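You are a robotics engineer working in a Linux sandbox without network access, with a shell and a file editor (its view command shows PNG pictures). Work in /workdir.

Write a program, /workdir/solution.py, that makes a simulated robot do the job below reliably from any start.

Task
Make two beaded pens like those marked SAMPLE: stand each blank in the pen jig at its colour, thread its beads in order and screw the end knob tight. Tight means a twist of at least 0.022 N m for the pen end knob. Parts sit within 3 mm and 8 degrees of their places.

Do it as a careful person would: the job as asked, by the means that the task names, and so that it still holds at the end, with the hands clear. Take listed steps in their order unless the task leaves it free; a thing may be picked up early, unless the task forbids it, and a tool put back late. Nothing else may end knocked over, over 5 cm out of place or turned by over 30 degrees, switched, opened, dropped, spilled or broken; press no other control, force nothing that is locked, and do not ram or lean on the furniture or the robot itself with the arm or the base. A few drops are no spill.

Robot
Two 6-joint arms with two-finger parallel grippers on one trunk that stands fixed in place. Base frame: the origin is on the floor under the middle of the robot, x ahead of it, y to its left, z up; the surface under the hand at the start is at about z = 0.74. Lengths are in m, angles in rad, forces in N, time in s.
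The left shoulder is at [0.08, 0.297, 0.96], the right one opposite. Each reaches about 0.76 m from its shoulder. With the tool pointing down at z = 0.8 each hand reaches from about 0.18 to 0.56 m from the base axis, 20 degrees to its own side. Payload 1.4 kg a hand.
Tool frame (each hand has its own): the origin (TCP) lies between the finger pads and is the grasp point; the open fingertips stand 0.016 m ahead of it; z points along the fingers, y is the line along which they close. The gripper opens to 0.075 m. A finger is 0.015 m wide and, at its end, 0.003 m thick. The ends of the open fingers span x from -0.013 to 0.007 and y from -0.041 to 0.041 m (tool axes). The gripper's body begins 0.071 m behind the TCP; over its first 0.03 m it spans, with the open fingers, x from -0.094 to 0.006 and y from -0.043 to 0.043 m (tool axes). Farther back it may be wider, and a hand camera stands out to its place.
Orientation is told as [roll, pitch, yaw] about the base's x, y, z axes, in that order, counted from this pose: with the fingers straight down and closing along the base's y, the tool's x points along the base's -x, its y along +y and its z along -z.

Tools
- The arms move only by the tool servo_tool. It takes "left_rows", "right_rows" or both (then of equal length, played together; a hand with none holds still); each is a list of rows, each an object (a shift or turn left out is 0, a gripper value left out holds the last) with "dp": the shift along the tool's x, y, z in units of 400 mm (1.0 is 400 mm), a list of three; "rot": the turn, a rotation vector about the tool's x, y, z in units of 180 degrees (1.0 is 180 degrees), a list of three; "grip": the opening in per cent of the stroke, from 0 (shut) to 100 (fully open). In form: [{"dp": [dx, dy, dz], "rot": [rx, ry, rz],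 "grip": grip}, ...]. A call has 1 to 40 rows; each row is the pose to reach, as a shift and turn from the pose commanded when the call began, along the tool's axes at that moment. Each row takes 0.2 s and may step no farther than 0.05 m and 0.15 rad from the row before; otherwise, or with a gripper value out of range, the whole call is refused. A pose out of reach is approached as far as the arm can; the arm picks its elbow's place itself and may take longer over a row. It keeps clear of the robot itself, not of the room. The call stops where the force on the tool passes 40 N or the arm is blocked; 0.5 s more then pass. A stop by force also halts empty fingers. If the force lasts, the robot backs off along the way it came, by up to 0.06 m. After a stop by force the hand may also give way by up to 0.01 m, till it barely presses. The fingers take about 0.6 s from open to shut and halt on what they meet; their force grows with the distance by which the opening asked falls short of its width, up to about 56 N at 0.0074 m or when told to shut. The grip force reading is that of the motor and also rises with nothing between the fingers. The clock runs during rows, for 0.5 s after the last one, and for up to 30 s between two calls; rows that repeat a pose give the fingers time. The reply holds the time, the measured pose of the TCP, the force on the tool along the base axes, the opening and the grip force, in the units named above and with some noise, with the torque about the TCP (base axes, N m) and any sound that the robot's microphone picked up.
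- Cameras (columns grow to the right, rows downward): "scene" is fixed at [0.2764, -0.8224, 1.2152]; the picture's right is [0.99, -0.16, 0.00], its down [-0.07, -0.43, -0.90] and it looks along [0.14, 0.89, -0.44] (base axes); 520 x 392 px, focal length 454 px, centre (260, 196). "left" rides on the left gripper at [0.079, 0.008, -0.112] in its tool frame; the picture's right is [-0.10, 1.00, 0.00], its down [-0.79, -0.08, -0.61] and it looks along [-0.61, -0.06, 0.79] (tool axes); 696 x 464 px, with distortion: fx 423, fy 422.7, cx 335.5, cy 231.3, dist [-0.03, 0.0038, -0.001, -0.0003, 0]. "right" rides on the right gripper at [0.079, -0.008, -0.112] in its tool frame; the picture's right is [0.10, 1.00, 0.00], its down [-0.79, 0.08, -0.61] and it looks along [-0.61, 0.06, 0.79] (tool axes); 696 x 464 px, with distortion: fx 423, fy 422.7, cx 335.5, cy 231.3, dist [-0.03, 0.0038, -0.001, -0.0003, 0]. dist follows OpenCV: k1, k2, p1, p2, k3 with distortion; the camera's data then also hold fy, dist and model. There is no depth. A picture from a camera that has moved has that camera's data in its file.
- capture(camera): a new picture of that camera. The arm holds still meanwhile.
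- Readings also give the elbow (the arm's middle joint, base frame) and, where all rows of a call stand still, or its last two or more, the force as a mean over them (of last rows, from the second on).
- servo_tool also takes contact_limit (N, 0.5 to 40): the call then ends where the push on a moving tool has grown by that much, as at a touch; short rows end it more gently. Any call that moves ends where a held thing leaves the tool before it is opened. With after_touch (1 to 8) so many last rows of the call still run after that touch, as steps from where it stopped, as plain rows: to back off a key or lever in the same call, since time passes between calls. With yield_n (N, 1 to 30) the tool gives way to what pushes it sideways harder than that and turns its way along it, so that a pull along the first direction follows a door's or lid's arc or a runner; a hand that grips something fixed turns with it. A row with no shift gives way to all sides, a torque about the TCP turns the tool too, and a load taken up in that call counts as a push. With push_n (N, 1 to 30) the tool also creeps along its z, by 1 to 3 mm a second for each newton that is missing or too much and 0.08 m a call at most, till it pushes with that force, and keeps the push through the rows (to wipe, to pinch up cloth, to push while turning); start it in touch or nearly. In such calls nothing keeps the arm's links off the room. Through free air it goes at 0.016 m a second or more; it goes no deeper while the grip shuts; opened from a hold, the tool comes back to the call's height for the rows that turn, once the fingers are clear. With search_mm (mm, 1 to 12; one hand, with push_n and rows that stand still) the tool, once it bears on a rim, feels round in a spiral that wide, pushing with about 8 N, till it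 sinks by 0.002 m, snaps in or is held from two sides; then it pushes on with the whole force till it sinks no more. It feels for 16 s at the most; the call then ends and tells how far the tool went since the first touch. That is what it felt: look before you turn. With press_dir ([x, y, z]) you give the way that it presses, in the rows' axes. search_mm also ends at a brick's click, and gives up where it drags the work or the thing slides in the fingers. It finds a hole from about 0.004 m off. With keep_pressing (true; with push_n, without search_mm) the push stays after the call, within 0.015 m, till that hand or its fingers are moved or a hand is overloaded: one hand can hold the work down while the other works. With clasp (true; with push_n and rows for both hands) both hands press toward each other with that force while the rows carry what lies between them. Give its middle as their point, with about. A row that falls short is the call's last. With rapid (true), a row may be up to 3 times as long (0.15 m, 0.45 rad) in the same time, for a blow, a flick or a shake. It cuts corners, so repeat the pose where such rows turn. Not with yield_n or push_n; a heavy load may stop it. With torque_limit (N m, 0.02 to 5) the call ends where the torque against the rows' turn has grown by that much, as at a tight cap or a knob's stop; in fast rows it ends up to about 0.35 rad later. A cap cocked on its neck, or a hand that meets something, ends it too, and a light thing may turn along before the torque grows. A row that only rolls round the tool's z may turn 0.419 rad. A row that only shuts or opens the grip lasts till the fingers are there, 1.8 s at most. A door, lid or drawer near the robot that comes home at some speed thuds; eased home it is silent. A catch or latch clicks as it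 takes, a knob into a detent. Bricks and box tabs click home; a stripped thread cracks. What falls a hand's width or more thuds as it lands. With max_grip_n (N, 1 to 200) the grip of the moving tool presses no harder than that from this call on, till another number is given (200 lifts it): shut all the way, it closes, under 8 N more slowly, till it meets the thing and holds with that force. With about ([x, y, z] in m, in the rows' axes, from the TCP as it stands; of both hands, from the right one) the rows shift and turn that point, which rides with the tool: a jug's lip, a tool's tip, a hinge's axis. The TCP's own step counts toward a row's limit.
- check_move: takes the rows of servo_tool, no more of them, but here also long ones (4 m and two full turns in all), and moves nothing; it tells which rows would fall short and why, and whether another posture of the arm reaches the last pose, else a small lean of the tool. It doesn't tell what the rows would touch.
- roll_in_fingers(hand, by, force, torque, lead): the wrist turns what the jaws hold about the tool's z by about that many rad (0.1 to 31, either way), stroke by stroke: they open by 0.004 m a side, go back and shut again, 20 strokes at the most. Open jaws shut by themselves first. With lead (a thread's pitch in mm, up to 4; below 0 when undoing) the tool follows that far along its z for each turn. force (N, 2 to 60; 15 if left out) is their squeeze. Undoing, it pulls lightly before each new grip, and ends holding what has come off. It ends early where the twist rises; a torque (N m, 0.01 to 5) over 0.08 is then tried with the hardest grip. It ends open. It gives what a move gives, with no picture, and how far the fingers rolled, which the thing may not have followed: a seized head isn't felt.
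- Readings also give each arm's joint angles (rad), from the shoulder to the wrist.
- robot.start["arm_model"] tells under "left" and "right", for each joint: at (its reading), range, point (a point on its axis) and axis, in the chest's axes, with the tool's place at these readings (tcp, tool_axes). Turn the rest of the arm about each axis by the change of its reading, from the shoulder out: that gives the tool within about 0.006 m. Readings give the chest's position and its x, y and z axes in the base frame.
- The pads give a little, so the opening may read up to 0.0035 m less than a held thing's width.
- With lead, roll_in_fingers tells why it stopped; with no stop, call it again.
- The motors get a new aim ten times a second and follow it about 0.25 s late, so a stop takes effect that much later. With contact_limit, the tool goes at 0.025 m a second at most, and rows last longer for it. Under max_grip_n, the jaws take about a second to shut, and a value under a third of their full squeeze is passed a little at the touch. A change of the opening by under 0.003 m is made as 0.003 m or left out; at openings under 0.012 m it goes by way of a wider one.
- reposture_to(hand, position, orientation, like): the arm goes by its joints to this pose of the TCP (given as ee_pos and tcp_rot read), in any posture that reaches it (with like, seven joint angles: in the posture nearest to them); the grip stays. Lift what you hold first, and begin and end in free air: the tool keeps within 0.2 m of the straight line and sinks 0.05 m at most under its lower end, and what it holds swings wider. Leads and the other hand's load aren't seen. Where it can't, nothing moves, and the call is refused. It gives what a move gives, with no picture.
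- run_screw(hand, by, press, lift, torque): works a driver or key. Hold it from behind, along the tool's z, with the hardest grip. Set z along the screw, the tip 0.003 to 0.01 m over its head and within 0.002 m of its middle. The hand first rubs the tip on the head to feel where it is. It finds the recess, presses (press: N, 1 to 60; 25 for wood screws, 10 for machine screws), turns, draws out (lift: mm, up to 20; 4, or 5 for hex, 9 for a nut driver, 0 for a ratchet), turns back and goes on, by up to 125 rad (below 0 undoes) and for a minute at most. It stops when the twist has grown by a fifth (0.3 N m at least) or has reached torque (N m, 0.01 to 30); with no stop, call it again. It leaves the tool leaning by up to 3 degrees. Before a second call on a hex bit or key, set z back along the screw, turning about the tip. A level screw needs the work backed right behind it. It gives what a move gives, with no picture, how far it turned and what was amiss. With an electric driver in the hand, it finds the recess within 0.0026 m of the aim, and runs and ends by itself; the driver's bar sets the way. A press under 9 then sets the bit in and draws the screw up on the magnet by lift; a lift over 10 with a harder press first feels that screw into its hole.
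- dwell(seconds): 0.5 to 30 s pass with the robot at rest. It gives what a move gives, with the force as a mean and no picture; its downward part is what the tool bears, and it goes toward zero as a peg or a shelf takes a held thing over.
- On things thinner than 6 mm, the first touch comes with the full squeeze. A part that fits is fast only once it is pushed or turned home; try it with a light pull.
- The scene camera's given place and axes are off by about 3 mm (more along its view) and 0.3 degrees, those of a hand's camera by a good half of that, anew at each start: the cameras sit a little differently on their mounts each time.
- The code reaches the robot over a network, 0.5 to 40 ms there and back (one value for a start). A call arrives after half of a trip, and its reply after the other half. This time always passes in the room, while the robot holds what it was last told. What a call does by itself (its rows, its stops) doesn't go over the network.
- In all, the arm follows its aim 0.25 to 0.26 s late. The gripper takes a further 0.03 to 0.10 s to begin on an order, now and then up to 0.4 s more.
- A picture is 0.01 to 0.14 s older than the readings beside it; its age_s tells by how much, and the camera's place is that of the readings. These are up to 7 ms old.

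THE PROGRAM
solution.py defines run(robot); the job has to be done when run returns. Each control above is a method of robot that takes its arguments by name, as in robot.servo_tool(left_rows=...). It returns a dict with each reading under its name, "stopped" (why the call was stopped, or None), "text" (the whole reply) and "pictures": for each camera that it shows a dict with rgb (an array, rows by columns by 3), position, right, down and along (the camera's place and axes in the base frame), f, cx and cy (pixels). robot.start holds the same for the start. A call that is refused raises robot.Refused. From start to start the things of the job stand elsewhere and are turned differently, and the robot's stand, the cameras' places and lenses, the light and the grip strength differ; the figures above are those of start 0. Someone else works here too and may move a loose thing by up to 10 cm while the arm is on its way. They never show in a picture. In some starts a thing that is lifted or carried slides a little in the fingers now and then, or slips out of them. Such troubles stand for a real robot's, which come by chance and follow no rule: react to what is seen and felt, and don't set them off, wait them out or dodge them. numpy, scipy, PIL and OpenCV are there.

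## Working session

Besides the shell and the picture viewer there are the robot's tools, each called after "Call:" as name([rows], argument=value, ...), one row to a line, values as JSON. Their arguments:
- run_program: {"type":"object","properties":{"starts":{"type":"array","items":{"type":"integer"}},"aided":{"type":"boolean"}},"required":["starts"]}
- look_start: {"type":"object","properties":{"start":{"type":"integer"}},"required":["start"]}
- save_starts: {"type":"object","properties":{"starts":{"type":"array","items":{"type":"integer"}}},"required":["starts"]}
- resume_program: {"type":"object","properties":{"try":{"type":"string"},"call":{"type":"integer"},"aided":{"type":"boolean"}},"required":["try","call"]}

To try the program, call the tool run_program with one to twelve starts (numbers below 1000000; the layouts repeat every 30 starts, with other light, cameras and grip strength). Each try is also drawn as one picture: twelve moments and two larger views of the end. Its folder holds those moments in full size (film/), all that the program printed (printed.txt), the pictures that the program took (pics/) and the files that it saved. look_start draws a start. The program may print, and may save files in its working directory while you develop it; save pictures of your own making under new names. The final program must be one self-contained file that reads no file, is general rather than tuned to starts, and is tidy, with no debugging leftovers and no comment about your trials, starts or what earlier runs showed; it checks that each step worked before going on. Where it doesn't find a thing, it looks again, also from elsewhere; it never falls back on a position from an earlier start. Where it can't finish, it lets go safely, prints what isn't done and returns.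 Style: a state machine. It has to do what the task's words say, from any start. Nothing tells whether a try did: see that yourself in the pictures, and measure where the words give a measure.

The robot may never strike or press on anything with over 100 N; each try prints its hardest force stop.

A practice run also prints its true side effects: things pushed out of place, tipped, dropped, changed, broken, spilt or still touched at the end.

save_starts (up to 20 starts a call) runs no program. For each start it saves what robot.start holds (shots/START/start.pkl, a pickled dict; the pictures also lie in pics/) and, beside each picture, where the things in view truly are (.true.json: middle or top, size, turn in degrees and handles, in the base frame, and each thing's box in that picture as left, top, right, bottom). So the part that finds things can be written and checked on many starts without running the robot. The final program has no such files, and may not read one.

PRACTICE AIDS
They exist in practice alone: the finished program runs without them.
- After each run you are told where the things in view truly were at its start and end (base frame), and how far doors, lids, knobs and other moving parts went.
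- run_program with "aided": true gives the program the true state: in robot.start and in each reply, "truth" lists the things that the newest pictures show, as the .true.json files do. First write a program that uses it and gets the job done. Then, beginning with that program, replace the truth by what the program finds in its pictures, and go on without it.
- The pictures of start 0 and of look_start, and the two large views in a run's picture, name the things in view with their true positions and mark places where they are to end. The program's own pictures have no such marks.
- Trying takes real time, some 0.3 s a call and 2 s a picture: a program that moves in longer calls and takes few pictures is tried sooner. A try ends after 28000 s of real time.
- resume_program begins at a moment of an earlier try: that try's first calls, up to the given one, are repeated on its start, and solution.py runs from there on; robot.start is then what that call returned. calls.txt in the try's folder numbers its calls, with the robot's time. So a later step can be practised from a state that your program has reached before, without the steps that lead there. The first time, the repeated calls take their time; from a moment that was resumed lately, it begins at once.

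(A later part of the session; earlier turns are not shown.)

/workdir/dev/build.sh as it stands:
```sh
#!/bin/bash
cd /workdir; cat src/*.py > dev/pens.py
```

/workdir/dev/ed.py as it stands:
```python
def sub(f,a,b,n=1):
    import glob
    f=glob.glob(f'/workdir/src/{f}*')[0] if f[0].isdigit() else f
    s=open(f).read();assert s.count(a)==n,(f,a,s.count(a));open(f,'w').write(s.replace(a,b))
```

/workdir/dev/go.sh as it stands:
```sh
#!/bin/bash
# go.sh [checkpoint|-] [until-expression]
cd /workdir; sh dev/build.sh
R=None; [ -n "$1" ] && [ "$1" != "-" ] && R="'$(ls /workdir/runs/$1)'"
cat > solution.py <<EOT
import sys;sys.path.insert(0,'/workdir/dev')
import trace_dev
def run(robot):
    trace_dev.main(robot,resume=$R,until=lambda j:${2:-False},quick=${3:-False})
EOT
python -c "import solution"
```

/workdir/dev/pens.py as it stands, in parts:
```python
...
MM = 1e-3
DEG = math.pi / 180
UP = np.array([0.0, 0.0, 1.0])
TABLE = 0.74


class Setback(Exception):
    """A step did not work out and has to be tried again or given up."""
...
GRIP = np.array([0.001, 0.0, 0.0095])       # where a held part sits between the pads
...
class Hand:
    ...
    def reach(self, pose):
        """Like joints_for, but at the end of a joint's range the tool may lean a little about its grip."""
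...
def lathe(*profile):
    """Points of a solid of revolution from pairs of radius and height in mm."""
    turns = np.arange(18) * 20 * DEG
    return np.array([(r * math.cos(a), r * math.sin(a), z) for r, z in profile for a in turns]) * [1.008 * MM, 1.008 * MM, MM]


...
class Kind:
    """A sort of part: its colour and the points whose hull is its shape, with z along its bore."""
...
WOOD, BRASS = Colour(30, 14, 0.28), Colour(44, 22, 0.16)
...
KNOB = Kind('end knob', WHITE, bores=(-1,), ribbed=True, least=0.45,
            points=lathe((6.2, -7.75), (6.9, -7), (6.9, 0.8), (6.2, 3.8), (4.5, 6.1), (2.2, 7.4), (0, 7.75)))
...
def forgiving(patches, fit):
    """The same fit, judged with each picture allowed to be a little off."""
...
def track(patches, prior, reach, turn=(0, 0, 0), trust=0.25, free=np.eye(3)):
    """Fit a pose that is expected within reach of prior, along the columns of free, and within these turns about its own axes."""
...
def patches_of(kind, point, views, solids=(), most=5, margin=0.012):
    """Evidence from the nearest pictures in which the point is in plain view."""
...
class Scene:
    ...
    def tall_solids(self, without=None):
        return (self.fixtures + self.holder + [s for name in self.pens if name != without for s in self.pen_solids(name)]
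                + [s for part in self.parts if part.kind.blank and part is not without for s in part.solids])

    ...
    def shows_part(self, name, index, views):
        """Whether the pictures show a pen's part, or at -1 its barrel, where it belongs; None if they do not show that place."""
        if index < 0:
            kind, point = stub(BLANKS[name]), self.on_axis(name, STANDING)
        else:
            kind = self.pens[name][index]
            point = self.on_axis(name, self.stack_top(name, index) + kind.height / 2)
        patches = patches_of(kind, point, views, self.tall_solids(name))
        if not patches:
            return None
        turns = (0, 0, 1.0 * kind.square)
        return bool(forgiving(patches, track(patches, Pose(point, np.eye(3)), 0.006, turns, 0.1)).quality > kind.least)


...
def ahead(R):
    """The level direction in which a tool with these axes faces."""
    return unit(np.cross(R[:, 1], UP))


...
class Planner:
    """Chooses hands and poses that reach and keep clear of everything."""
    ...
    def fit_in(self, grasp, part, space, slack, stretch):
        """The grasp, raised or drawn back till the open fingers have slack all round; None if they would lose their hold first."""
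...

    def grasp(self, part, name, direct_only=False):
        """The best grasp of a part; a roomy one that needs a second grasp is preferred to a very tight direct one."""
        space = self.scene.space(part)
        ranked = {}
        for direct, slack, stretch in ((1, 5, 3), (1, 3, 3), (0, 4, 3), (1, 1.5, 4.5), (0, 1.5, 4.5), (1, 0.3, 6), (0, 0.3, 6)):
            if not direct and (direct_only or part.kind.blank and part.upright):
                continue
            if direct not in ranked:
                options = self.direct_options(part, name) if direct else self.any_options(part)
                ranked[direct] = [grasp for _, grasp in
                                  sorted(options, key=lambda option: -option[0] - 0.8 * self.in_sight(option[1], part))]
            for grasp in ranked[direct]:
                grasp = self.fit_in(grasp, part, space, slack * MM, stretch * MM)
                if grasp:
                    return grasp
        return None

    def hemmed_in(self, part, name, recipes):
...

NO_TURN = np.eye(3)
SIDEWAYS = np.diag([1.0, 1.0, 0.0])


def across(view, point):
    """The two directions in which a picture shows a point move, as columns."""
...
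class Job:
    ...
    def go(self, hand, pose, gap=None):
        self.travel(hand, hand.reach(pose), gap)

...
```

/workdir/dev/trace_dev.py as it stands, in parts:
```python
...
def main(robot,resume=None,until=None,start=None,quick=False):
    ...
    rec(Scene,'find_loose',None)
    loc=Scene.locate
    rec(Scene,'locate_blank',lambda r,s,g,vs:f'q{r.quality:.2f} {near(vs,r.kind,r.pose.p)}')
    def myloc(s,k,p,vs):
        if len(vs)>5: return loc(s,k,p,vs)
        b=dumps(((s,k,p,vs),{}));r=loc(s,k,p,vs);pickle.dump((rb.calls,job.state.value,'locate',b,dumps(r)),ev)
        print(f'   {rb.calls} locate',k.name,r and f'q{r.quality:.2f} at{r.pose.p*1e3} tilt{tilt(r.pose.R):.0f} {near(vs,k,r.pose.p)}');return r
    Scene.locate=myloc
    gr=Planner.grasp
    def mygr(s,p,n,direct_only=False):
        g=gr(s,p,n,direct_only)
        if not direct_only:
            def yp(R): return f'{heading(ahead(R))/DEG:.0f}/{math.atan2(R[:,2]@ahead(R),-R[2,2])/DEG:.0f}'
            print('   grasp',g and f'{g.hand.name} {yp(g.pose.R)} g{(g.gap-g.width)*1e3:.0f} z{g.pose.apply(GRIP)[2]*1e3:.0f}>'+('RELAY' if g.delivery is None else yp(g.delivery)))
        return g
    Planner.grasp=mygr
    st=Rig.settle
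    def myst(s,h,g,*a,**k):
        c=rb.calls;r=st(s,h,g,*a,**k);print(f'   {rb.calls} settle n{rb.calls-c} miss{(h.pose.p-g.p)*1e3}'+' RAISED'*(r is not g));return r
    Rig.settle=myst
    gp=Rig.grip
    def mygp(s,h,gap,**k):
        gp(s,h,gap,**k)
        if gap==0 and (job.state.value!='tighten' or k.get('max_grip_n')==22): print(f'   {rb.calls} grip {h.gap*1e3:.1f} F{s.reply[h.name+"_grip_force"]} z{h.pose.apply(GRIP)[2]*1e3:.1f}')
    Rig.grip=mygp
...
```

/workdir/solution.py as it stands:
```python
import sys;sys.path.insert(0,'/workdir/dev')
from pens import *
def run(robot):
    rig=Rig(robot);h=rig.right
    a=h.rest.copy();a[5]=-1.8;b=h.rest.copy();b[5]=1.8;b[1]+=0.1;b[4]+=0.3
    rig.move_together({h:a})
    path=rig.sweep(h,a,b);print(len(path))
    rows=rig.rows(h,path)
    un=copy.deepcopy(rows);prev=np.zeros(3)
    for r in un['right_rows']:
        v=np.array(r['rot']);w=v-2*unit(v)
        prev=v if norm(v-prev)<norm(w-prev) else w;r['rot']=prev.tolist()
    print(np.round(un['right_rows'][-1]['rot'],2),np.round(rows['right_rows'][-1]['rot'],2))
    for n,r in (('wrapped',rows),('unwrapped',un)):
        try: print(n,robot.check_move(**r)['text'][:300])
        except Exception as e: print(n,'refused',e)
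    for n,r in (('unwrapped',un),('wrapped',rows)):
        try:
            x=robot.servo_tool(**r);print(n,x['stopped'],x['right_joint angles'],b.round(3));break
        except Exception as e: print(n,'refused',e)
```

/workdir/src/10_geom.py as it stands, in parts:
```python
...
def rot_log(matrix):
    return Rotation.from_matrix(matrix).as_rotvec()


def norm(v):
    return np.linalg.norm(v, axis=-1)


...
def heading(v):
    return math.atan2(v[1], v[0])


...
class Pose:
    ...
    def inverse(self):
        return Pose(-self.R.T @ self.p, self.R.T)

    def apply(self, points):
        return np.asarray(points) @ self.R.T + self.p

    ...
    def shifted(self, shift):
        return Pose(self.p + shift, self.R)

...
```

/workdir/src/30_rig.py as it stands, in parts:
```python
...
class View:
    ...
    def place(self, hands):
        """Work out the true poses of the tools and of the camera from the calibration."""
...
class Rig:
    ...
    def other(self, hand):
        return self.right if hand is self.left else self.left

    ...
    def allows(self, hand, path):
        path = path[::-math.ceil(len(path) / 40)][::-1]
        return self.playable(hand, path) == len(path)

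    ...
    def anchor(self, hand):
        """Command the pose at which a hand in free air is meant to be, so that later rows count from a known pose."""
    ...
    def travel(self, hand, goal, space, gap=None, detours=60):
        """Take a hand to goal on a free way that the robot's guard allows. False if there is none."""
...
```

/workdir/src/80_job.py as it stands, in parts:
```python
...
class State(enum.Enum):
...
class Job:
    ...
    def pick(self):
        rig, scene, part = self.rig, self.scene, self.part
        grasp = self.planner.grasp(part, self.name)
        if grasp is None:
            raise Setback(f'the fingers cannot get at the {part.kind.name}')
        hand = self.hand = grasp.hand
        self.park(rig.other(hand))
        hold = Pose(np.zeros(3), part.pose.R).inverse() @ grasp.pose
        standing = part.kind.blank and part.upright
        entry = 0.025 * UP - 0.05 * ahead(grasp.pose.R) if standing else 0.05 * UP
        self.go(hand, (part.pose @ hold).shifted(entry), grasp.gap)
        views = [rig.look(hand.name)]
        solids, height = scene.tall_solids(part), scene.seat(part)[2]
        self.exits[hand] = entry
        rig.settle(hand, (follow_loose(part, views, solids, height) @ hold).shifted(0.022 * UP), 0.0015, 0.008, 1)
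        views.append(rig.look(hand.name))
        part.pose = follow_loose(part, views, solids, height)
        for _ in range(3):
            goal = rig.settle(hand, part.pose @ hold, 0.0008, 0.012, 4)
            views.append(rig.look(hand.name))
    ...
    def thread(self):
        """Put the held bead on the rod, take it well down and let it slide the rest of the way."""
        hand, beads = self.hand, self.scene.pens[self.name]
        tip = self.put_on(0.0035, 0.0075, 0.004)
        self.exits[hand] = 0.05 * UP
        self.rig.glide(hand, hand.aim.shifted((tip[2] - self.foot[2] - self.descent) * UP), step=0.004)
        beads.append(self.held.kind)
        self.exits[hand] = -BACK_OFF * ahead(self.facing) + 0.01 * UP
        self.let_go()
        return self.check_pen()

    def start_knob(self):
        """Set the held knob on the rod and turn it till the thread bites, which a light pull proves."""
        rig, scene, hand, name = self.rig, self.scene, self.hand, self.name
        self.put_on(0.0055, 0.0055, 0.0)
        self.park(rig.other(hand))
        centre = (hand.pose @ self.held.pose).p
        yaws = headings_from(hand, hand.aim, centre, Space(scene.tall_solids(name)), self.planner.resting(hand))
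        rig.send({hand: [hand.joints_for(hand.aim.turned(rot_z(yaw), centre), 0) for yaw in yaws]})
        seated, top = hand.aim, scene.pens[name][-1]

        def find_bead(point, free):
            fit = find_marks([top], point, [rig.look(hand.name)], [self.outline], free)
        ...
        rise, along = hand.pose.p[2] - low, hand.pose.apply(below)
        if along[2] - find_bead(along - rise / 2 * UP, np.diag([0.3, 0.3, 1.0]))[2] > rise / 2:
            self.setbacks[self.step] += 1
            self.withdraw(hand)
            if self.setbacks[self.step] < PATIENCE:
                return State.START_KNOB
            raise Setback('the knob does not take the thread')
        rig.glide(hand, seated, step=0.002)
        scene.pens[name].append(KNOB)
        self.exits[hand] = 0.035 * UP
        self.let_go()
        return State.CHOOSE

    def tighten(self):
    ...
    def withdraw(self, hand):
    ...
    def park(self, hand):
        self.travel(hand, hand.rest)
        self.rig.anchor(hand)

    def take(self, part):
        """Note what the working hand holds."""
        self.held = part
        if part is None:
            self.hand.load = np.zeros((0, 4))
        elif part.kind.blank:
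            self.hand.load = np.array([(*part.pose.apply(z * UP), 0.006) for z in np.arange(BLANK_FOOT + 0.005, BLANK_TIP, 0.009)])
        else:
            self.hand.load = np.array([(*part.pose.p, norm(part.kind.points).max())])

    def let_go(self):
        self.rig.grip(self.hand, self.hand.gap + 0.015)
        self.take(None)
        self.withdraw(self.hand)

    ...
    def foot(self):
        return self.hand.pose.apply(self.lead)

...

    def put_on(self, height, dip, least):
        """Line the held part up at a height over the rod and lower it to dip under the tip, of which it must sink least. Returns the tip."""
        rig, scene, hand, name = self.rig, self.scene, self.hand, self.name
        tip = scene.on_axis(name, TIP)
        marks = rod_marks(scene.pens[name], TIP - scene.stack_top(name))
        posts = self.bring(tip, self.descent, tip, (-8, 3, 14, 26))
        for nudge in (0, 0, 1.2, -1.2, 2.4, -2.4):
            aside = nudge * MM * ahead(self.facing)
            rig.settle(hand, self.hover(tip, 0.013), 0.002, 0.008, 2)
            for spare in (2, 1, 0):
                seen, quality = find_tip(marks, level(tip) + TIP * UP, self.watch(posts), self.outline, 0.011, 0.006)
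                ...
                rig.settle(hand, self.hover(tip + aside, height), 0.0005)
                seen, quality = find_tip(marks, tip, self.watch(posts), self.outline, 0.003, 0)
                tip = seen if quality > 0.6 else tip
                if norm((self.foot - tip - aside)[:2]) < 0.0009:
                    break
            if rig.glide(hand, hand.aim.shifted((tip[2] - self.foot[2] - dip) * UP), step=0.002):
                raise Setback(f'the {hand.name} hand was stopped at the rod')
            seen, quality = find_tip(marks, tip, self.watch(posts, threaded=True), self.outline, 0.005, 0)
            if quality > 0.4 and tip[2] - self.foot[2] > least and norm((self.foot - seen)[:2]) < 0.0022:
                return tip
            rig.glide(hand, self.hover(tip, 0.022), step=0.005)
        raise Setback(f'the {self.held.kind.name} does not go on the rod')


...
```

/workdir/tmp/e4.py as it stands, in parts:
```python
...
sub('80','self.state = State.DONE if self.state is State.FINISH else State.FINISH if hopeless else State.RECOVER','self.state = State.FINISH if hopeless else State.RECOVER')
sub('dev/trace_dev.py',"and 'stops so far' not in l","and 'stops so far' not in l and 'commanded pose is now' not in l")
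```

```bash
cd /workdir && cat > tmp/e3.py <<'EOT'
import sys;sys.path.insert(0,'dev')
from ed import sub
sub('80','self.put_on(0.0035, 0.0075, 0.004)','self.put_on(height=0.0035, dip=0.0075, sink=0.004, play=0.0022)')
sub('80','self.put_on(0.0055, 0.0055, 0.0)','self.put_on(height=0.0055, dip=0.0055, sink=-0.002, play=0.004)')
sub('80','''    def put_on(self, height, dip, least):
        """Line the held part up at a height over the rod and lower it to dip under the tip, of which it must sink least. Returns the tip."""
''','''    def put_on(self, height, dip, sink, play):
        """Line the held part up at a height over the rod and lower it to a dip under the tip, which is returned.

        It is on when it has sunk so far below the tip and is seen within this play of the rod."""
''')
sub('80','tip[2] - self.foot[2] > least and norm((self.foot - seen)[:2]) < 0.0022','tip[2] - self.foot[2] > sink and norm((self.foot - seen)[:2]) < play')
sub('80','''        scene.pens[name].append(KNOB)
        self.exits[hand] = 0.035 * UP
        self.let_go()
        return State.CHOOSE
''','''        self.exits[hand], thuds = 0.035 * UP, rig.thuds
        scene.pens[name].append(KNOB)
        self.let_go()
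        if rig.thuds > thuds:
            scene.pens[name].pop()
            raise Setback('the knob fell off the rod')
        return State.CHOOSE
''')
sub('60','''        """Whether the pictures show a pen's part, or at -1 its barrel, where it belongs; None if they do not show that place."""
''','''        """Whether the pictures show a pen's part, or at -1 its barrel, where it belongs; None if they cannot tell.

        A bead counts as missing only where the bare rod shows in its place."""
''')
sub('60','''        turns = (0, 0, 1.0 * kind.square)
        return bool(forgiving(patches, track(patches, Pose(point, np.eye(3)), 0.006, turns, 0.1)).quality > kind.least)
''','''        pose = Pose(point, NO_TURN)
        shown = bool(forgiving(patches, track(patches, pose, 0.006, (0, 0, 1.0 * kind.square), 0.1)).quality > kind.least)
        if shown or index < 0:
            return shown
        half = kind.height / 2 / MM - 1
        patches = patches_of(Kind('rod', BRASS, lathe((1.5, -half), (1.5, half)), bores=(), cut=(-1, 1)), point, views, self.tall_solids(name))
        return False if patches and forgiving(patches, track(patches, pose, 0.006, trust=0.1, free=SIDEWAYS)).quality > 0.7 else None
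''')
sub('75','''NO_TURN = np.eye(3)
SIDEWAYS = np.diag([1.0, 1.0, 0.0])


''','')
sub('00','''TABLE = 0.74
''','''NO_TURN = np.eye(3)
SIDEWAYS = np.diag([1.0, 1.0, 0.0])
TABLE = 0.74
''')
sub('70','''    def grasp(self, part, name, direct_only=False):
        """The best grasp of a part; a roomy one that needs a second grasp is preferred to a very tight direct one."""
        space = self.scene.space(part)
        ranked = {}
''','''    def grasps(self, part, name, direct_only=False):
        """Unlike grasps of a part, the best first; a roomy one that needs a second grasp is preferred to a very tight direct one."""
        space = self.scene.space(part)
        ranked, found = {}, []
''')
sub('70','''                grasp = self.fit_in(grasp, part, space, slack * MM, stretch * MM)
                if grasp:
                    return grasp
        return None
''','''                if all(old.hand is not grasp.hand or norm(rot_log(old.pose.R.T @ grasp.pose.R)) > 0.5 for old in found):
                    grasp = self.fit_in(grasp, part, space, slack * MM, stretch * MM)
                    if grasp:
                        found.append(grasp)
                        yield grasp

    def grasp(self, part, name, direct_only=False):
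        return next(self.grasps(part, name, direct_only), None)
''')
sub('80','''        grasp = self.planner.grasp(part, self.name)
        if grasp is None:
            raise Setback(f'the fingers cannot get at the {part.kind.name}')
        hand = self.hand = grasp.hand
        self.park(rig.other(hand))
        hold = Pose(np.zeros(3), part.pose.R).inverse() @ grasp.pose
        standing = part.kind.blank and part.upright
        entry = 0.025 * UP - 0.05 * ahead(grasp.pose.R) if standing else 0.05 * UP
        self.go(hand, (part.pose @ hold).shifted(entry), grasp.gap)
''','''        grasp, entry = self.approach(part)
        hand = self.hand = grasp.hand
        hold = Pose(np.zeros(3), part.pose.R).inverse() @ grasp.pose
''')
sub('80','''    def take(self, part):
''','''    def approach(self, part):
        """Bring open fingers near a part for the best grasp that the arms may reach. Returns it and the shift that is left."""
        rig = self.rig
        for grasp in itertools.islice(self.planner.grasps(part, self.name), 6):
            hand, pose = grasp.hand, grasp.pose.shifted(part.pose.p)
            entry = 0.025 * UP - 0.05 * ahead(pose.R) if part.kind.blank and part.upright else 0.05 * UP
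            self.park(rig.other(hand))
            self.withdraw(hand)
            rig.anchor(hand)
            if rig.travel(hand, hand.reach(pose.shifted(entry)), self.scene.space(), grasp.gap) and rig.allows(hand, [hand.reach(pose)]):
                return grasp, entry
        raise Setback(f'the fingers cannot get at the {part.kind.name}')

    def take(self, part):
''')
sub('dev/trace_dev.py','''    gr=Planner.grasp
    def mygr(s,p,n,direct_only=False):
        g=gr(s,p,n,direct_only)
        if not direct_only:
            def yp(R): return f'{heading(ahead(R))/DEG:.0f}/{math.atan2(R[:,2]@ahead(R),-R[2,2])/DEG:.0f}'
            print('   grasp',g and f'{g.hand.name} {yp(g.pose.R)} g{(g.gap-g.width)*1e3:.0f} z{g.pose.apply(GRIP)[2]*1e3:.0f}>'+('RELAY' if g.delivery is None else yp(g.delivery)))
        return g
    Planner.grasp=mygr
''','''    gr=Planner.grasps
    def mygr(s,p,n,direct_only=False):
      for g in gr(s,p,n,direct_only):
        if not direct_only:
            def yp(R): return f'{heading(ahead(R))/DEG:.0f}/{math.atan2(R[:,2]@ahead(R),-R[2,2])/DEG:.0f}'
            print('   grasp',g and f'{g.hand.name} {yp(g.pose.R)} g{(g.gap-g.width)*1e3:.0f} z{g.pose.apply(GRIP)[2]*1e3:.0f}>'+('RELAY' if g.delivery is None else yp(g.delivery)))
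        yield g
    Planner.grasps=mygr
''')
EOT
python tmp/e3.py; sed -n '/^class Pose/,/^def /p' src/10_geom.py | head -50; cat src/60_scene*
```

```text
class Pose:
    p: np.ndarray
    R: np.ndarray

    def __matmul__(self, other):
        return Pose(self.p + self.R @ other.p, self.R @ other.R)

    def inverse(self):
        return Pose(-self.R.T @ self.p, self.R.T)

    def apply(self, points):
        return np.asarray(points) @ self.R.T + self.p

    def local(self, points):
        return (np.asarray(points) - self.p) @ self.R

    def shifted(self, shift):
        return Pose(self.p + shift, self.R)

    def turned(self, R, about):
        return Pose(about + R @ (self.p - about), R @ self.R)

    def toward(self, other, t):
        return Pose(self.p + t * (other.p - self.p), self.R @ rot_exp(t * rot_log(self.R.T @ other.R)))


FINGERS_DOWN = np.diag([-1.0, 1.0, -1.0])


def attitude(yaw, pitch, roll=0.0):
# ---------------------------------------------------------------- what stands on the table

JIG_TOP, SAMPLE_TOP, HOLDER_TOP = TABLE + 0.05, TABLE + 0.045, TABLE + 0.04
FELT, RIM = TABLE + 0.008, TABLE + 0.012
STANDING = TABLE + 0.055        # the height of a standing blank's origin
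TIP = STANDING + BLANK_TIP      # the height of the rod's tip
STACK = 0.07                    # the beads of one pen
TRUNK = Solid(0, 0, 0, 0.858, 0, 0.336, 0.74)       # the robot's own base, with the margin that its guard keeps
CELL = 2 * MM
GRID = np.moveaxis(np.mgrid[0.17:0.8:CELL, -0.62:0.5:CELL], 0, -1)
ANY_WAY = Rotation.random(700, random_state=0).as_matrix()


@dataclass(eq=False)
class Part:
    kind: Kind
    pose: Pose
    quality: float = 0.0
    checked: bool = False       # a hand has had a close look at it

    @property
    def axis(self):
        return self.pose.R[:, 2]

    @property
    def claim(self):
        """Which of two fits at one place to believe; a knob is so plain that a bead would fit as one too."""
        return self.quality - 0.25 * (self.kind is KNOB)

    @property
    def upright(self):
        return abs(self.axis[2]) > math.cos(12 * DEG)

    @property
    def solids(self):
        body = Solid.around(self.pose.apply(self.kind.points))
        if self.kind.blank:
            return [body, Solid.around(self.pose.apply(lathe((1.5, BLANK_FOOT / MM), (1.5, BLANK_TIP / MM))))]
        if not self.kind.square and abs(self.axis[2]) > 0.99:
            return [Solid(body.x, body.y, body.low, body.high, self.kind.radius)]
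        return [body]


def distinct(parts):
    """Of several fits at one place only the likeliest."""
    kept = []
    for part in sorted(filter(None, parts), key=lambda part: -part.claim):
        if all(norm(part.pose.p - other.pose.p) > 0.012 for other in kept):
            kept.append(part)
    return kept


def mosaic(views, z, solids=()):
    """The median of what the pictures show at one height, as hue, saturation and brightness on the grid."""
    points = np.dstack([GRID, np.full(GRID.shape[:2], z)])
    layers = []
    for view in views:
        colour = view.table_colour()
        exposure = 1 if colour is None else 100 / np.mean(colour * view.gain)
        image = view.balanced() * np.float32(exposure)
        image[view.cover(5) | view.mask([solid.corners for solid in solids], 2)] = np.nan
        pixels, sight = view.project(points), points - view.camera.p
        layers.append(sample(image, pixels))
        layers[-1][~view.inside(pixels) | (norm(sight) > 0.52) | (unit(sight)[..., 2] > -0.45)
                   | (sight @ view.camera.R[:, 2] < 0.05)] = np.nan
    layers = np.sort(layers, 0)
    count = np.isfinite(layers).sum(0, keepdims=True)
    return to_hsv(np.nan_to_num(np.take_along_axis(layers, count // 2, 0)[0]))


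def peaks(response, count, least):
    """The grid places of the highest local maxima."""
    tops = np.argwhere((response == cv2.dilate(response, np.ones((7, 7)))) & (response > least))
    return [GRID[tuple(top)] for top in sorted(tops, key=lambda top: -response[tuple(top)])[:count]]


def blobs(image, sigma=2.6):
    """High at bright spots, but not along bright lines."""
    across, down = slopes(blur(image, sigma))
    (xx, xy), (_, yy) = slopes(across), slopes(down)
    return -4 * sigma ** 2 * ((xx + yy) / 2 + np.hypot((xx - yy) / 2, xy))


def evened(hsv):
    """A mosaic with the shading of the table taken out."""
    usual = cv2.medianBlur(np.uint8(np.where(hsv[..., 2] > 0, hsv[..., 2], 100).clip(0, 255)), 21)
    return hsv * np.dstack([np.ones(usual.shape + (2,)), 100 / np.clip(usual, 50, 125)])


def cell_at(place):
    return tuple(np.clip(np.round((place[:2] - GRID[0, 0]) / CELL).astype(int), 0, np.array(GRID.shape[:2]) - 1))


def footprint(solids, grow):
    mask = np.zeros(GRID.shape[:2], np.uint8)
    for solid in solids:
        corners = (dataclasses.replace(solid, radius=solid.radius + grow).corners[:, :2] - GRID[0, 0]) / CELL
        cv2.fillConvexPoly(mask, cv2.convexHull(np.int32(np.round(corners[:, ::-1]))), 1)
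    return mask > 0


def patches_of(kind, point, views, solids=(), most=5, margin=0.012):
    """Evidence from the nearest pictures in which the point is in plain view."""
    patches = []
    for view in sorted(views, key=lambda view: norm(view.camera.p - point)):
        pixel = view.project(point)
        if view.camera.local(point)[2] > 0.05 and view.inside(pixel, 8) and len(patches) < most:
            hidden = view.cover(2) | view.mask([s.corners for s in solids if s.may_hide(point, view.camera.p)], 2)
            if not hidden[int(pixel[1]), int(pixel[0])]:
                patches.append(Patch(view, Pose(point, np.eye(3)), kind, hidden, margin))
    return patches


def stub(blank):
    """What shows of a standing blank's barrel, about the blank's own origin."""
    return Kind(blank.name, blank.colour, lathe((6, 0), (6, 35)), bores=(), cut=(-1,))


def scatter(point, reach, step, turns=(0,)):
    offsets = np.arange(-reach, reach + step / 2, step)
    return [Pose(point + [dx, dy, 0], rot_z(turn)) for dx in offsets for dy in offsets for turn in turns]


def fit_upright(kind, point, views, solids=(), reach=0.006, turns=(0,)):
    """Fit an upright thing whose height is known."""
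    patches = patches_of(kind, point, views, solids, margin=reach + 0.008)
    if not patches:
        return Fit(Pose(point, np.eye(3)), 0.0, 0.0, 0.0)
    return fit_pose(patches, scatter(point, reach, reach / 3, turns), np.diag([reach / 3, reach / 3, MM]),
                    (0, 0, 0.06 * (len(turns) > 1)), lambda p, R: 0.02 * ((p[:, 2] - point[2]) / MM) ** 2)


class Scene:
    """The jig, the samples, the loose things and how far each pen has got."""

    def __init__(self):
        self.holes = {}         # the mouth of each colour's hole in the jig
        self.samples = {}       # the origin of each colour's sample pen
        self.fixtures = []
        self.holder = []
        self.boards = []
        self.clutter = []
        self.parts = []
        self.pens = {}          # what is threaded on each blank that stands in the jig

    def on_axis(self, name, z):
        return np.r_[self.holes[name][:2], z]

    def progress(self, name):
        """How many parts a pen bears; -1 before its blank stands."""
        return len(self.pens[name]) if name in self.pens else -1

    def stack_top(self, name, count=None):
        """The height up to which a pen is filled by its first so many parts."""
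        return STANDING + BLANK_COLLAR + sum(kind.height for kind in self.pens[name][:count])

    def pen_solids(self, name):
        x, y, _ = self.holes[name]
        collar, top = self.stack_top(name, 0), self.stack_top(name) + 0.004 * (KNOB in self.pens[name])
        solids = [Solid(x, y, TABLE, collar, 0.008), Solid(x, y, TABLE, TIP, 0.004)]
        return solids + [Solid(x, y, collar, top, 0.013)] * bool(self.pens[name])

    def tall_solids(self, without=None):
        return (self.fixtures + self.holder + [s for name in self.pens if name != without for s in self.pen_solids(name)]
                + [s for part in self.parts if part.kind.blank and part is not without for s in part.solids])

    def space(self, without=None):
        """Everything that the arms have to keep clear of, but for one part or the pen of one colour."""
        solids = self.tall_solids(without) + self.clutter + [TRUNK]
        solids += [s for part in self.parts if not part.kind.blank and part is not without for s in part.solids]
        for board in self.boards:
            solids.append(dataclasses.replace(board, high=FELT))
            for sign in (-1, 1):
                end, side = board.frame.apply(sign * (board.halves - 2 * MM) * np.eye(3)[:2])
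                solids += [Solid(*end[:2], TABLE, RIM, 0, 4 * MM, board.width, board.yaw),
                           Solid(*side[:2], TABLE, RIM, 0, board.length, 4 * MM, board.yaw)]
        return Space(solids)

    def supports(self, point):
        """The heights on which a thing at this place may rest."""
        for board in self.boards:
            inside = (board.halves - abs(board.frame.local(point)))[:2].min()
            if inside > -0.008:
                return np.array([FELT] if inside > 0.014 else [TABLE, FELT, RIM])
        return np.array([TABLE])

    def seat(self, part):
        """Where a loose part's origin is if it rests squarely on what is under it."""
        gaps = self.supports(part.pose.p) - part.pose.apply(part.kind.points)[:, 2].min()
        return part.pose.p + UP * (0 if part.kind.blank else min(gaps, key=abs))

    def find_fixtures(self, views):
        """The jig and the block of samples each bear a pink and a teal ring, the one on wood, the other on white."""
        top = mosaic(views, (JIG_TOP + SAMPLE_TOP) / 2)
        distance = norm(np.moveaxis(np.mgrid[-10:11, -10:11], 0, -1)) * CELL
        ring, land = abs(distance - 0.0105) < 0.003, distance > 0.016
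        template = np.float32(ring / ring.sum() - 0.5 * land / land.sum())
        pinks, teals = (peaks(cv2.filter2D(kind.colour.likeness(top), -1, template), 8, 0.12) for kind in RINGS.values())
        pairs = [(a, b) for a in pinks for b in teals if abs(norm(a - b) - 0.07) < 0.012]
        saturation = blur(top[..., 1], 3)
        jigs, samples = [], []
        for pair in pairs:
            if saturation[cell_at(np.mean(pair, 0))] > 0.17:
                jigs.append([fit_upright(kind, np.r_[place, JIG_TOP], views) for kind, place in zip(RINGS.values(), pair)])
            else:
                samples.append([fit_upright(stub(kind), np.r_[place, STANDING - JIG_TOP + SAMPLE_TOP], views, reach=0.012)
                                for kind, place in zip(BLANKS.values(), pair)])
        if not jigs or not samples:
            raise Setback('the jig or the samples are not in view')
        rings, pens = (max(options, key=lambda fits: min(fit.quality for fit in fits)) for options in (jigs, samples))
        if min(fit.quality for fit in rings + pens) < 0.5:
            raise Setback('the jig or the samples are not seen clearly')
        self.holes = {name: np.r_[fit.pose.p[:2], JIG_TOP] for name, fit in zip(BLANKS, rings)}
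        self.samples = {name: fit.pose.p for name, fit in zip(BLANKS, pens)}
        self.fixtures = [Solid(x, y, TABLE, TABLE + 0.185, 0.012) for x, y, _ in self.samples.values()]
        for (a, b), high in ((self.holes.values(), JIG_TOP), (self.samples.values(), SAMPLE_TOP)):
            x, y, _ = (a + b) / 2
            self.fixtures += [Solid(x, y, TABLE, high, 0, 0.13, 0.06, heading(a - b)),
                              Solid(x, y, TABLE, TABLE + 0.003, 0, 0.17, 0.02, heading(a - b))]

    def read_sample(self, name, views):
        """The row of beads, from the collar up, that best explains a sample pen; each picture may be a little off in height."""
        collar = self.samples[name] + BLANK_COLLAR * UP
        full, slack = round(STACK / MM), 6
        worth = {}
        for kind in BEADS:
            centres = collar + (np.arange(-slack, full + slack) * MM + kind.height / 2)[:, None] * UP
            patches = patches_of(kind, collar + STACK / 2 * UP, views, most=6, margin=0.042)
            worth[kind] = round(kind.height / MM), np.array([patch.colouring(centres) for patch in patches])
        if len(patches) < 2:
            raise Setback(f'the {name} sample is not in view')

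        def rows(beads, height, total):
            if height == full:
                yield total.max(1).mean() / full - 0.02 * len(beads), beads
            for kind, (step, table) in worth.items():
                if height + step <= full:
                    yield from rows(beads + [kind], height + step, total + step * table[:, height:height + 2 * slack + 1])

        merit, beads = max(rows([], 0, 0), key=lambda row: row[0])
        if merit < 0.25:
            raise Setback(f'the {name} sample is not seen clearly')
        return beads

    def find_loose(self, views):
        """Make the list of loose things anew."""
        self.holder, self.boards, self.clutter, self.parts = [], [], [], []
        self.find_holder(views)
        self.find_lying_blanks(views)
        low = mosaic(views, RIM, self.tall_solids())
        self.find_boards(BOARD.colour.likeness(low), views)
        layers = [evened(layer) for layer in (low, mosaic(views, TABLE + 0.006, self.tall_solids()))]
        found = []
        for kind in BEADS + [KNOB]:
            response = np.max([blobs(kind.colour.likeness(layer)) for layer in layers], 0)
            for place in peaks(response, 18 if kind in (GOLD, KNOB) else 10, 0.18):
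                found.append(self.locate(kind, np.r_[place, self.supports(np.r_[place, 0])[0] + kind.height / 2], views))
        found = distinct(found)
        glaring = [part for part in found if part.kind in LOOKALIKES[0] and part.quality < 1.3]
        self.parts += distinct(found + [self.locate(GOLD, part.pose.p, views) for part in glaring])       # it may mirror a lamp
        known = footprint(self.tall_solids() + self.boards + [s for part in self.parts for s in part.solids], 0.008)
        odd = (low[..., 2] > 0) & ~known & ((low[..., 1] > 0.25) | (abs(low[..., 2] - 105) > 60))
        odd = cv2.morphologyEx(cv2.morphologyEx(np.uint8(odd), cv2.MORPH_CLOSE, np.ones((3, 3))), cv2.MORPH_OPEN, np.ones((4, 4)))
        labels, count = ndimage.label(odd)
        for label in range(1, count + 1):
            solid = Solid.around(np.c_[GRID[labels == label], np.full((labels == label).sum(), TABLE)])
            solid.high += 0.026 if min(solid.length, solid.width) < 0.045 else 0.15
            self.clutter.append(solid)

    def find_holder(self, views):
        wood = WOOD.likeness(mosaic(views, HOLDER_TOP)) * ~footprint(self.fixtures, 0.008)
        for place in peaks(blur(wood, 10), 1, 0.45):
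            holder = fit_upright(HOLDER, np.r_[place, HOLDER_TOP - HOLDER.height / 2], views, self.tall_solids(),
                                 0.021, np.arange(0, 180, 9) * DEG).pose
            self.holder = [Solid(*holder.p[:2], TABLE, HOLDER_TOP, 0, *HOLDER.size[:2], heading(holder.R[:, 0]))]
            for kind in (kind for name, kind in BLANKS.items() if name not in self.pens):
                fits = [fit_upright(stub(kind), np.r_[holder.apply([x, 0, 0])[:2], STANDING - MM], views, reach=0.009)
                        for x in (-0.03, 0.03)]
                best = max(fits, key=lambda fit: fit.quality)
                if best.quality > 0.7:
                    self.parts.append(Part(kind, best.pose, best.quality))

    def find_lying_blanks(self, views):
        for name, kind in BLANKS.items():
            if name not in self.pens and all(part.kind is not kind for part in self.parts):
                places = peaks(blur(kind.colour.likeness(mosaic(views, FELT, self.tall_solids())), 7), 4, 0.1)
                found = [self.locate_blank(Part(kind, Pose(np.r_[place, FELT], rot_y(90 * DEG))), views) for place in places]
                self.parts += sorted(filter(None, found), key=lambda part: part.quality)[-1:]

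    def find_boards(self, wood, views):
        offsets = np.moveaxis(np.mgrid[-56:57, -56:57], 0, -1) * CELL
        turns = np.arange(0, 180, 2) * DEG
        responses = []
        for turn in turns:
            inside = (BOARD.size[:2] / 2 - abs(offsets @ rot_z(turn)[:2, :2])).min(-1)
            rim, felt = abs(inside - 2 * MM) < 3 * MM, inside > 8 * MM
            responses.append(cv2.filter2D(wood, -1, np.float32(rim / rim.sum() - felt / felt.sum()), borderType=cv2.BORDER_CONSTANT))
        for place in peaks(np.max(responses, 0), 6, 0.41):
            if all(norm(place - [board.x, board.y]) > 0.09 for board in self.boards):
                turn = turns[np.argmax([response[cell_at(place)] for response in responses])]
                fit = fit_upright(BOARD, np.r_[place, RIM - BOARD.height / 2], views, self.tall_solids(), 0.003,
                                  (turn - DEG, turn + DEG))
                self.boards.append(Solid(*fit.pose.p[:2], TABLE, RIM, 0, *BOARD.size[:2], heading(fit.pose.R[:, 0])))

    def locate(self, kind, point, views):
        """The part of this kind that rests near a point, however it lies; None if the pictures show none."""
        patches = patches_of(kind, point, views, self.tall_solids())
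        if not patches:
            return None
        supports = self.supports(point)

        def doubt(positions, rotations):
            lowest = positions[:, 2] + (rotations[:, 2] @ kind.points.T).min(1)
            return (0.012 * (abs(lowest[:, None] - supports).min(1) / MM) ** 2
                    + (0.2 if len(supports) == 1 else 0.08) * kind.unsteadiness(rotations))

        def resting(place, R):
            return [Pose(np.r_[place[:2], support - (kind.points @ R[2]).min()], R) for support in supports]

        turns = np.arange(0, 180, 15) * DEG if kind.square else (0,)
        guesses = [pose for guess in scatter(point, 0.005, 0.0025, turns) for pose in resting(guess.p, guess.R)]
        best = forgiving(patches, fit_pose(patches, guesses, 1.5 * MM * np.eye(3), (0, 0, 0.12 * kind.square), doubt))
        close = np.mean([patch.close for patch in patches])
        if best.quality < (0.1 if close >= 0.5 else 0.4):
            return None
        guesses = [pose for R in ANY_WAY[::len(supports)] for pose in resting(best.pose.p, R)]
        if kind.ribbed and close >= 0.5:
            lying = scatter((point + best.pose.p) / 2, 0.005, 0.0025, np.arange(0, 360, 20) * DEG)
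            guesses += [pose for guess in lying for pose in resting(guess.p, guess.R @ rot_y(90 * DEG))]
        turn = (0.15, 0.15, 0.15 * kind.square)
        tilted = forgiving(patches, fit_pose(patches, guesses, 1.5 * MM * np.eye(3), turn, doubt, 12, 8))
        if tilted.score > best.score + 0.09 and not Part(kind, tilted.pose).upright:
            best = tilted
        quality = best.quality * min(1.0, 0.55 + 0.25 * best.seen * len(patches))
        return Part(kind, best.pose, quality) if quality > (0.45 + 0.4 * close if kind is KNOB else 0.7 + 0.22 * close) else None

    def locate_blank(self, guess, views):
        """The blank that stands or lies near a guess; the rod tells which way a lying one points."""
        kind, point = guess.kind, guess.pose.p
        if guess.upright:
            fit = fit_upright(stub(kind), point, views, reach=0.009)
            return Part(kind, fit.pose, fit.quality) if fit.quality > 0.7 else None
        solids = self.tall_solids(guess)
        patches = patches_of(kind, point, views, solids, margin=0.024)
        if not patches:
            return None
        guesses = [Pose(pose.p, pose.R @ rot_y(90 * DEG)) for pose in scatter(point, 0.016, 0.004, np.arange(0, 180, 10) * DEG)]
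        fit = forgiving(patches, fit_pose(patches, guesses, 2 * MM * np.eye(3), (0.08, 0.08, 0), rounds=12,
                                          doubt=lambda p, R: 0.003 * ((p[:, 2] - FELT) / MM) ** 2 + R[:, 2, 2] ** 2))

        def rod_shows(pose):
            patches = patches_of(ROD, pose.apply(ROD_MIDDLE), views, solids)
            pose = Pose(pose.apply(ROD_MIDDLE), pose.R)
            return track(patches, pose, 0.003, (0.03, 0.03, 0)).score if patches else 0.0

        pose = max(fit.pose, Pose(fit.pose.p, fit.pose.R @ rot_x(math.pi)), key=rod_shows)
        return Part(kind, pose, fit.quality) if fit.quality > 0.8 else None

    def shows_part(self, name, index, views):
        """Whether the pictures show a pen's part, or at -1 its barrel, where it belongs; None if they cannot tell.

        A bead counts as missing only where the bare rod shows in its place."""
        if index < 0:
            kind, point = stub(BLANKS[name]), self.on_axis(name, STANDING)
        else:
            kind = self.pens[name][index]
            point = self.on_axis(name, self.stack_top(name, index) + kind.height / 2)
        patches = patches_of(kind, point, views, self.tall_solids(name))
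        if not patches:
            return None
        pose = Pose(point, NO_TURN)
        shown = bool(forgiving(patches, track(patches, pose, 0.006, (0, 0, 1.0 * kind.square), 0.1)).quality > kind.least)
        if shown or index < 0:
            return shown
        half = kind.height / 2 / MM - 1
        patches = patches_of(Kind('rod', BRASS, lathe((1.5, -half), (1.5, half)), bores=(), cut=(-1, 1)), point, views, self.tall_solids(name))
        return False if patches and forgiving(patches, track(patches, pose, 0.006, trust=0.1, free=SIDEWAYS)).quality > 0.7 else None
```

```bash
cd /workdir && rm -rf src_bak_040; cp -r src src_bak_040; sh dev/go.sh - "sum(j.setbacks.values())>=6" True; python -m pyflakes dev/pens.py 2>&1 | head; df -h /workdir | tail -1
```

```text
python3.13: No module named pyflakes
/dev/vda        252G  7.7G   74G  10% /
```

Call:
run_program(starts=[41,47,52,50], aided=true)

```text
start 41: the program ran to its end; ended at 582 s after 472 calls; force stops 0; side effects: bead cream1 is still touched; picture: runs/041_start41/film.png
truly, at the start (base frame, m): pink pen blank middle [0.6, -0.01, 0.827], turned -107.0 degrees; cream ball bead middle [0.471, -0.28, 0.749], turned 45.0 degrees; gold spacer bead middle [0.368, -0.286, 0.752], turned -119.0 degrees; red book bead middle [0.43, 0.18, 0.749], turned -166.0 degrees; gold spacer bead middle [0.552, -0.155, 0.744], turned -173.0 degrees; pink ball bead middle [0.521, 0.101, 0.748], turned -95.0 degrees; teal pen blank middle [0.617, 0.048, 0.827], turned -107.0 degrees; purple cube bead middle [0.469, 0.092, 0.747], turned -75.0 degrees; yellow daisy bead middle [0.546, -0.257, 0.745], turned 81.0 degrees; white barrel bead middle [0.445, -0.184, 0.758], turned -15.0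 degrees; gold spacer bead middle [0.413, -0.206, 0.752], turned -119.0 degrees; green ball bead middle [0.532, 0.045, 0.748], turned 25.0 degrees; pen end knob middle [0.387, 0.231, 0.756], turned -84.0 degrees; pen end knob middle [0.349, 0.134, 0.756], turned -84.0 degrees; blue ball bead middle [0.339, 0.226, 0.756], turned -84.0 degrees; bead board middle [0.37, 0.16, 0.746], turned -84.0 degrees
truly, at the end (base frame, m): pink pen blank middle [0.498, -0.005, 0.828], turned -103.0 degrees; cream ball bead middle [0.492, -0.005, 0.957], turned -157.0 degrees; gold spacer bead middle [0.368, -0.286, 0.752], turned -119.0 degrees; red book bead middle [0.43, 0.18, 0.749], turned -166.0 degrees; gold spacer bead middle [0.496, -0.078, 0.884], turned -164.0 degrees; pink ball bead middle [0.521, 0.101, 0.748], turned -95.0 degrees; teal pen blank middle [0.497, -0.076, 0.828], turned -130.0 degrees; purple cube bead middle [0.496, -0.077, 0.841], turned -59.0 degrees; yellow daisy bead middle [0.496, -0.077, 0.854], turned 99.0 degrees; white barrel bead middle [0.496, -0.077, 0.869], turned -1.0 degrees; gold spacer bead middle [0.413, -0.206, 0.752], turned -119.0 degrees; green ball bead middle [0.495, -0.078, 0.896], turned 84.0 degrees; pen end knob middle [0.387, 0.231, 0.756], turned -84.0 degrees; pen end knob middle [0.349, 0.134, 0.756], turned -84.0 degrees; pen blank holder middle [0.604, 0.014, 0.76], turned -108.0 degrees; bead board middle [0.423, -0.238, 0.746], turned -119.0 degrees
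thread: the cream ball is not held as it should be
thread: the cream ball is not held as it should be
set_down: no free spot for the cream ball
set_down: no free spot for the cream ball
set_down: no free spot for the cream ball
set_down: no free spot for the cream ball
SUM calls 472 t 581 real 598 pens {'pink': 0, 'teal': 5} tight set() setbacks ["165:set_down('pink', 0)", "454:thread('pink', 0)", "463:thread('pink', 0)", "472:set_down('pink', 0)", "472:set_down('pink', 0)", "472:set_down('pink', 0)", "472:set_down('pink', 0)"]

start 47: the program ran to its end; ended at 969 s after 795 calls; force stops 0; side effects: none; picture: runs/041_start47/film.png
truly, at the start (base frame, m): pink pen blank middle [0.695, -0.042, 0.827], turned -106.0 degrees; cream ball bead middle [0.601, -0.409, 0.748], turned -134.0 degrees; gold spacer bead middle [0.476, -0.483, 0.744], turned -180.0 degrees; red book bead middle [0.549, 0.004, 0.751], turned 8.0 degrees; gold spacer bead middle [0.626, -0.175, 0.744], turned -5.0 degrees; pink ball bead middle [0.39, -0.061, 0.748], turned 81.0 degrees; teal pen blank middle [0.711, 0.016, 0.827], turned -106.0 degrees; purple cube bead middle [0.485, 0.123, 0.747], turned -148.0 degrees; yellow daisy bead middle [0.532, -0.483, 0.745], turned 87.0 degrees; white barrel bead middle [0.348, -0.163, 0.75], turned 75.0 degrees; gold spacer bead middle [0.459, -0.327, 0.752], turned -90.0 degrees; green ball bead middle [0.487, 0.039, 0.756], turned -52.0 degrees; pen end knob middle [0.412, 0.178, 0.756], turned -59.0 degrees; pen end knob middle [0.418, 0.074, 0.756], turned -59.0 degrees; blue ball bead middle [0.371, 0.153, 0.756], turned -59.0 degrees; bead board middle [0.427, 0.106, 0.746], turned -59.0 degrees
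truly, at the end (base frame, m): pink pen blank middle [0.497, -0.105, 0.828], turned -104.0 degrees; cream ball bead middle [0.497, -0.104, 0.842], turned -98.0 degrees; gold spacer bead middle [0.497, -0.104, 0.854], turned -143.0 degrees; red book bead middle [0.497, -0.104, 0.869], turned -1.0 degrees; gold spacer bead middle [0.496, -0.104, 0.884], turned -25.0 degrees; pink ball bead middle [0.496, -0.104, 0.896], turned 69.0 degrees; teal pen blank middle [0.497, -0.175, 0.828], turned -115.0 degrees; purple cube bead middle [0.497, -0.176, 0.841], turned -10.0 degrees; yellow daisy bead middle [0.496, -0.175, 0.854], turned 120.0 degrees; white barrel bead middle [0.496, -0.175, 0.869], turned 56.0 degrees; gold spacer bead middle [0.496, -0.175, 0.884], turned -78.0 degrees; green ball bead middle [0.495, -0.175, 0.896], turned -78.0 degrees; pen end knob middle [0.495, -0.104, 0.915], turned 133.0 degrees; pen end knob middle [0.495, -0.175, 0.916], turned -167.0 degrees; orange cube bead middle [0.458, -0.373, 0.755], turned -90.0 degrees; letter r block middle [0.453, 0.355, 0.752], turned -85.0 degrees

SUM calls 795 t 969 real 1054 pens {'pink': 6, 'teal': 6} tight {'teal', 'pink'} setbacks []

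start 52: the program ran to its end; ended at 1107 s after 905 calls; force stops 0; side effects: none; picture: runs/041_start52/film.png
truly, at the start (base frame, m): pink pen blank middle [0.602, -0.005, 0.827], turned -73.0 degrees; cream ball bead middle [0.523, -0.382, 0.756], turned -45.0 degrees; gold spacer bead middle [0.41, -0.256, 0.744], turned 86.0 degrees; red book bead middle [0.438, 0.179, 0.759], turned -76.0 degrees; gold spacer bead middle [0.577, -0.289, 0.744], turned -62.0 degrees; pink ball bead middle [0.429, -0.043, 0.748], turned -64.0 degrees; teal pen blank middle [0.585, 0.052, 0.827], turned -73.0 degrees; purple cube bead middle [0.449, 0.134, 0.755], turned -76.0 degrees; yellow daisy bead middle [0.542, -0.438, 0.753], turned -160.0 degrees; white barrel bead middle [0.42, -0.158, 0.75], turned 138.0 degrees; gold spacer bead middle [0.486, -0.323, 0.752], turned -97.0 degrees; green ball bead middle [0.426, 0.017, 0.748], turned -133.0 degrees; pen end knob middle [0.491, 0.218, 0.747], turned -83.0 degrees; pen end knob middle [0.402, 0.122, 0.756], turned -76.0 degrees; blue ball bead middle [0.38, 0.212, 0.756], turned -76.0 degrees; bead board middle [0.42, 0.15, 0.746], turned -76.0 degrees
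truly, at the end (base frame, m): pink pen blank middle [0.499, -0.054, 0.828], turned -78.0 degrees; cream ball bead middle [0.5, -0.053, 0.842], turned -10.0 degrees; gold spacer bead middle [0.501, -0.053, 0.884], turned 96.0 degrees; red book bead middle [0.501, -0.053, 0.869], turned -137.0 degrees; gold spacer bead middle [0.495, -0.125, 0.884], turned -41.0 degrees; pink ball bead middle [0.501, -0.052, 0.896], turned -77.0 degrees; teal pen blank middle [0.497, -0.125, 0.828], turned -80.0 degrees; purple cube bead middle [0.496, -0.126, 0.841], turned -72.0 degrees; yellow daisy bead middle [0.496, -0.125, 0.854], turned -118.0 degrees; white barrel bead middle [0.496, -0.125, 0.869], turned 138.0 degrees; gold spacer bead middle [0.5, -0.053, 0.854], turned -73.0 degrees; green ball bead middle [0.495, -0.125, 0.896], turned -151.0 degrees; pen end knob middle [0.495, -0.125, 0.916], turned -29.0 degrees; pen end knob middle [0.501, -0.053, 0.916], turned 146.0 degrees; blue ball bead middle [0.378, 0.21, 0.756], turned -77.0 degrees; letter l block middle [0.453, 0.345, 0.752], turned -94.0 degrees
inspect: the end knob is no longer where it was
SUM calls 905 t 1106 real 1191 pens {'pink': 6, 'teal': 6} tight {'pink', 'teal'} setbacks ["621:inspect('pink', 5)", "718:set_down('teal', 5)"]

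start 50: the program ran to its end; ended at 758 s after 585 calls; force stops 0; side effects: none; picture: runs/041_start50/film.png
truly, at the start (base frame, m): pink pen blank middle [0.635, 0.07, 0.827], turned -90.0 degrees; cream ball bead middle [0.55, -0.309, 0.748], turned -61.0 degrees; gold spacer bead middle [0.461, -0.394, 0.748], turned 113.0 degrees; red book bead middle [0.423, 0.124, 0.759], turned -119.0 degrees; gold spacer bead middle [0.495, -0.227, 0.752], turned -86.0 degrees; pink ball bead middle [0.37, -0.08, 0.748], turned -83.0 degrees; teal pen blank middle [0.635, 0.13, 0.827], turned -90.0 degrees; purple cube bead middle [0.49, 0.11, 0.747], turned -168.0 degrees; yellow daisy bead middle [0.533, -0.464, 0.745], turned 8.0 degrees; white barrel bead middle [0.313, -0.224, 0.75], turned -180.0 degrees; gold spacer bead middle [0.482, -0.274, 0.752], turned 59.0 degrees; green ball bead middle [0.621, -0.077, 0.748], turned 40.0 degrees; pen end knob middle [0.532, 0.187, 0.748], turned -87.0 degrees; pen end knob middle [0.324, 0.078, 0.756], turned -112.0 degrees; blue ball bead middle [0.383, 0.196, 0.756], turned -120.0 degrees; bead board middle [0.37, 0.124, 0.746], turned -120.0 degrees
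truly, at the end (base frame, m): pink pen blank middle [0.497, -0.055, 0.828], turned -123.0 degrees; cream ball bead middle [0.496, -0.056, 0.842], turned -32.0 degrees; gold spacer bead middle [0.461, -0.394, 0.748], turned 114.0 degrees; red book bead middle [0.495, -0.056, 0.869], turned -151.0 degrees; gold spacer bead middle [0.496, -0.056, 0.854], turned -127.0 degrees; pink ball bead middle [0.37, -0.08, 0.748], turned -83.0 degrees; teal pen blank middle [0.637, 0.126, 0.827], turned -81.0 degrees; purple cube bead middle [0.49, 0.11, 0.747], turned -168.0 degrees; yellow daisy bead middle [0.533, -0.464, 0.745], turned 8.0 degrees; white barrel bead middle [0.313, -0.224, 0.75], turned -180.0 degrees; gold spacer bead middle [0.468, -0.236, 0.752], turned 65.0 degrees; green ball bead middle [0.621, -0.077, 0.748], turned 40.0 degrees; pen end knob middle [0.532, 0.187, 0.748], turned -87.0 degrees; pen end knob middle [0.324, 0.078, 0.756], turned -112.0 degrees; bead board middle [0.475, -0.297, 0.746], turned -85.0 degrees; orange cube bead middle [0.453, -0.322, 0.755], turned -85.0 degrees
pick: the teal blank is no longer where it was
pick: the teal blank is no longer where it was
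pick: the teal blank is no longer where it was
pick: the teal blank is no longer where it was
pick: the teal blank is no longer where it was
pick: the gold spacer is no longer where it was
SUM calls 585 t 757 real 812 pens {'pink': 3} tight set() setbacks ["106:pick('teal', -1)", "171:pick('teal', -1)", "238:pick('teal', -1)", "305:pick('teal', -1)", "367:pick('teal', -1)", "581:pick('pink', 3)"]
```

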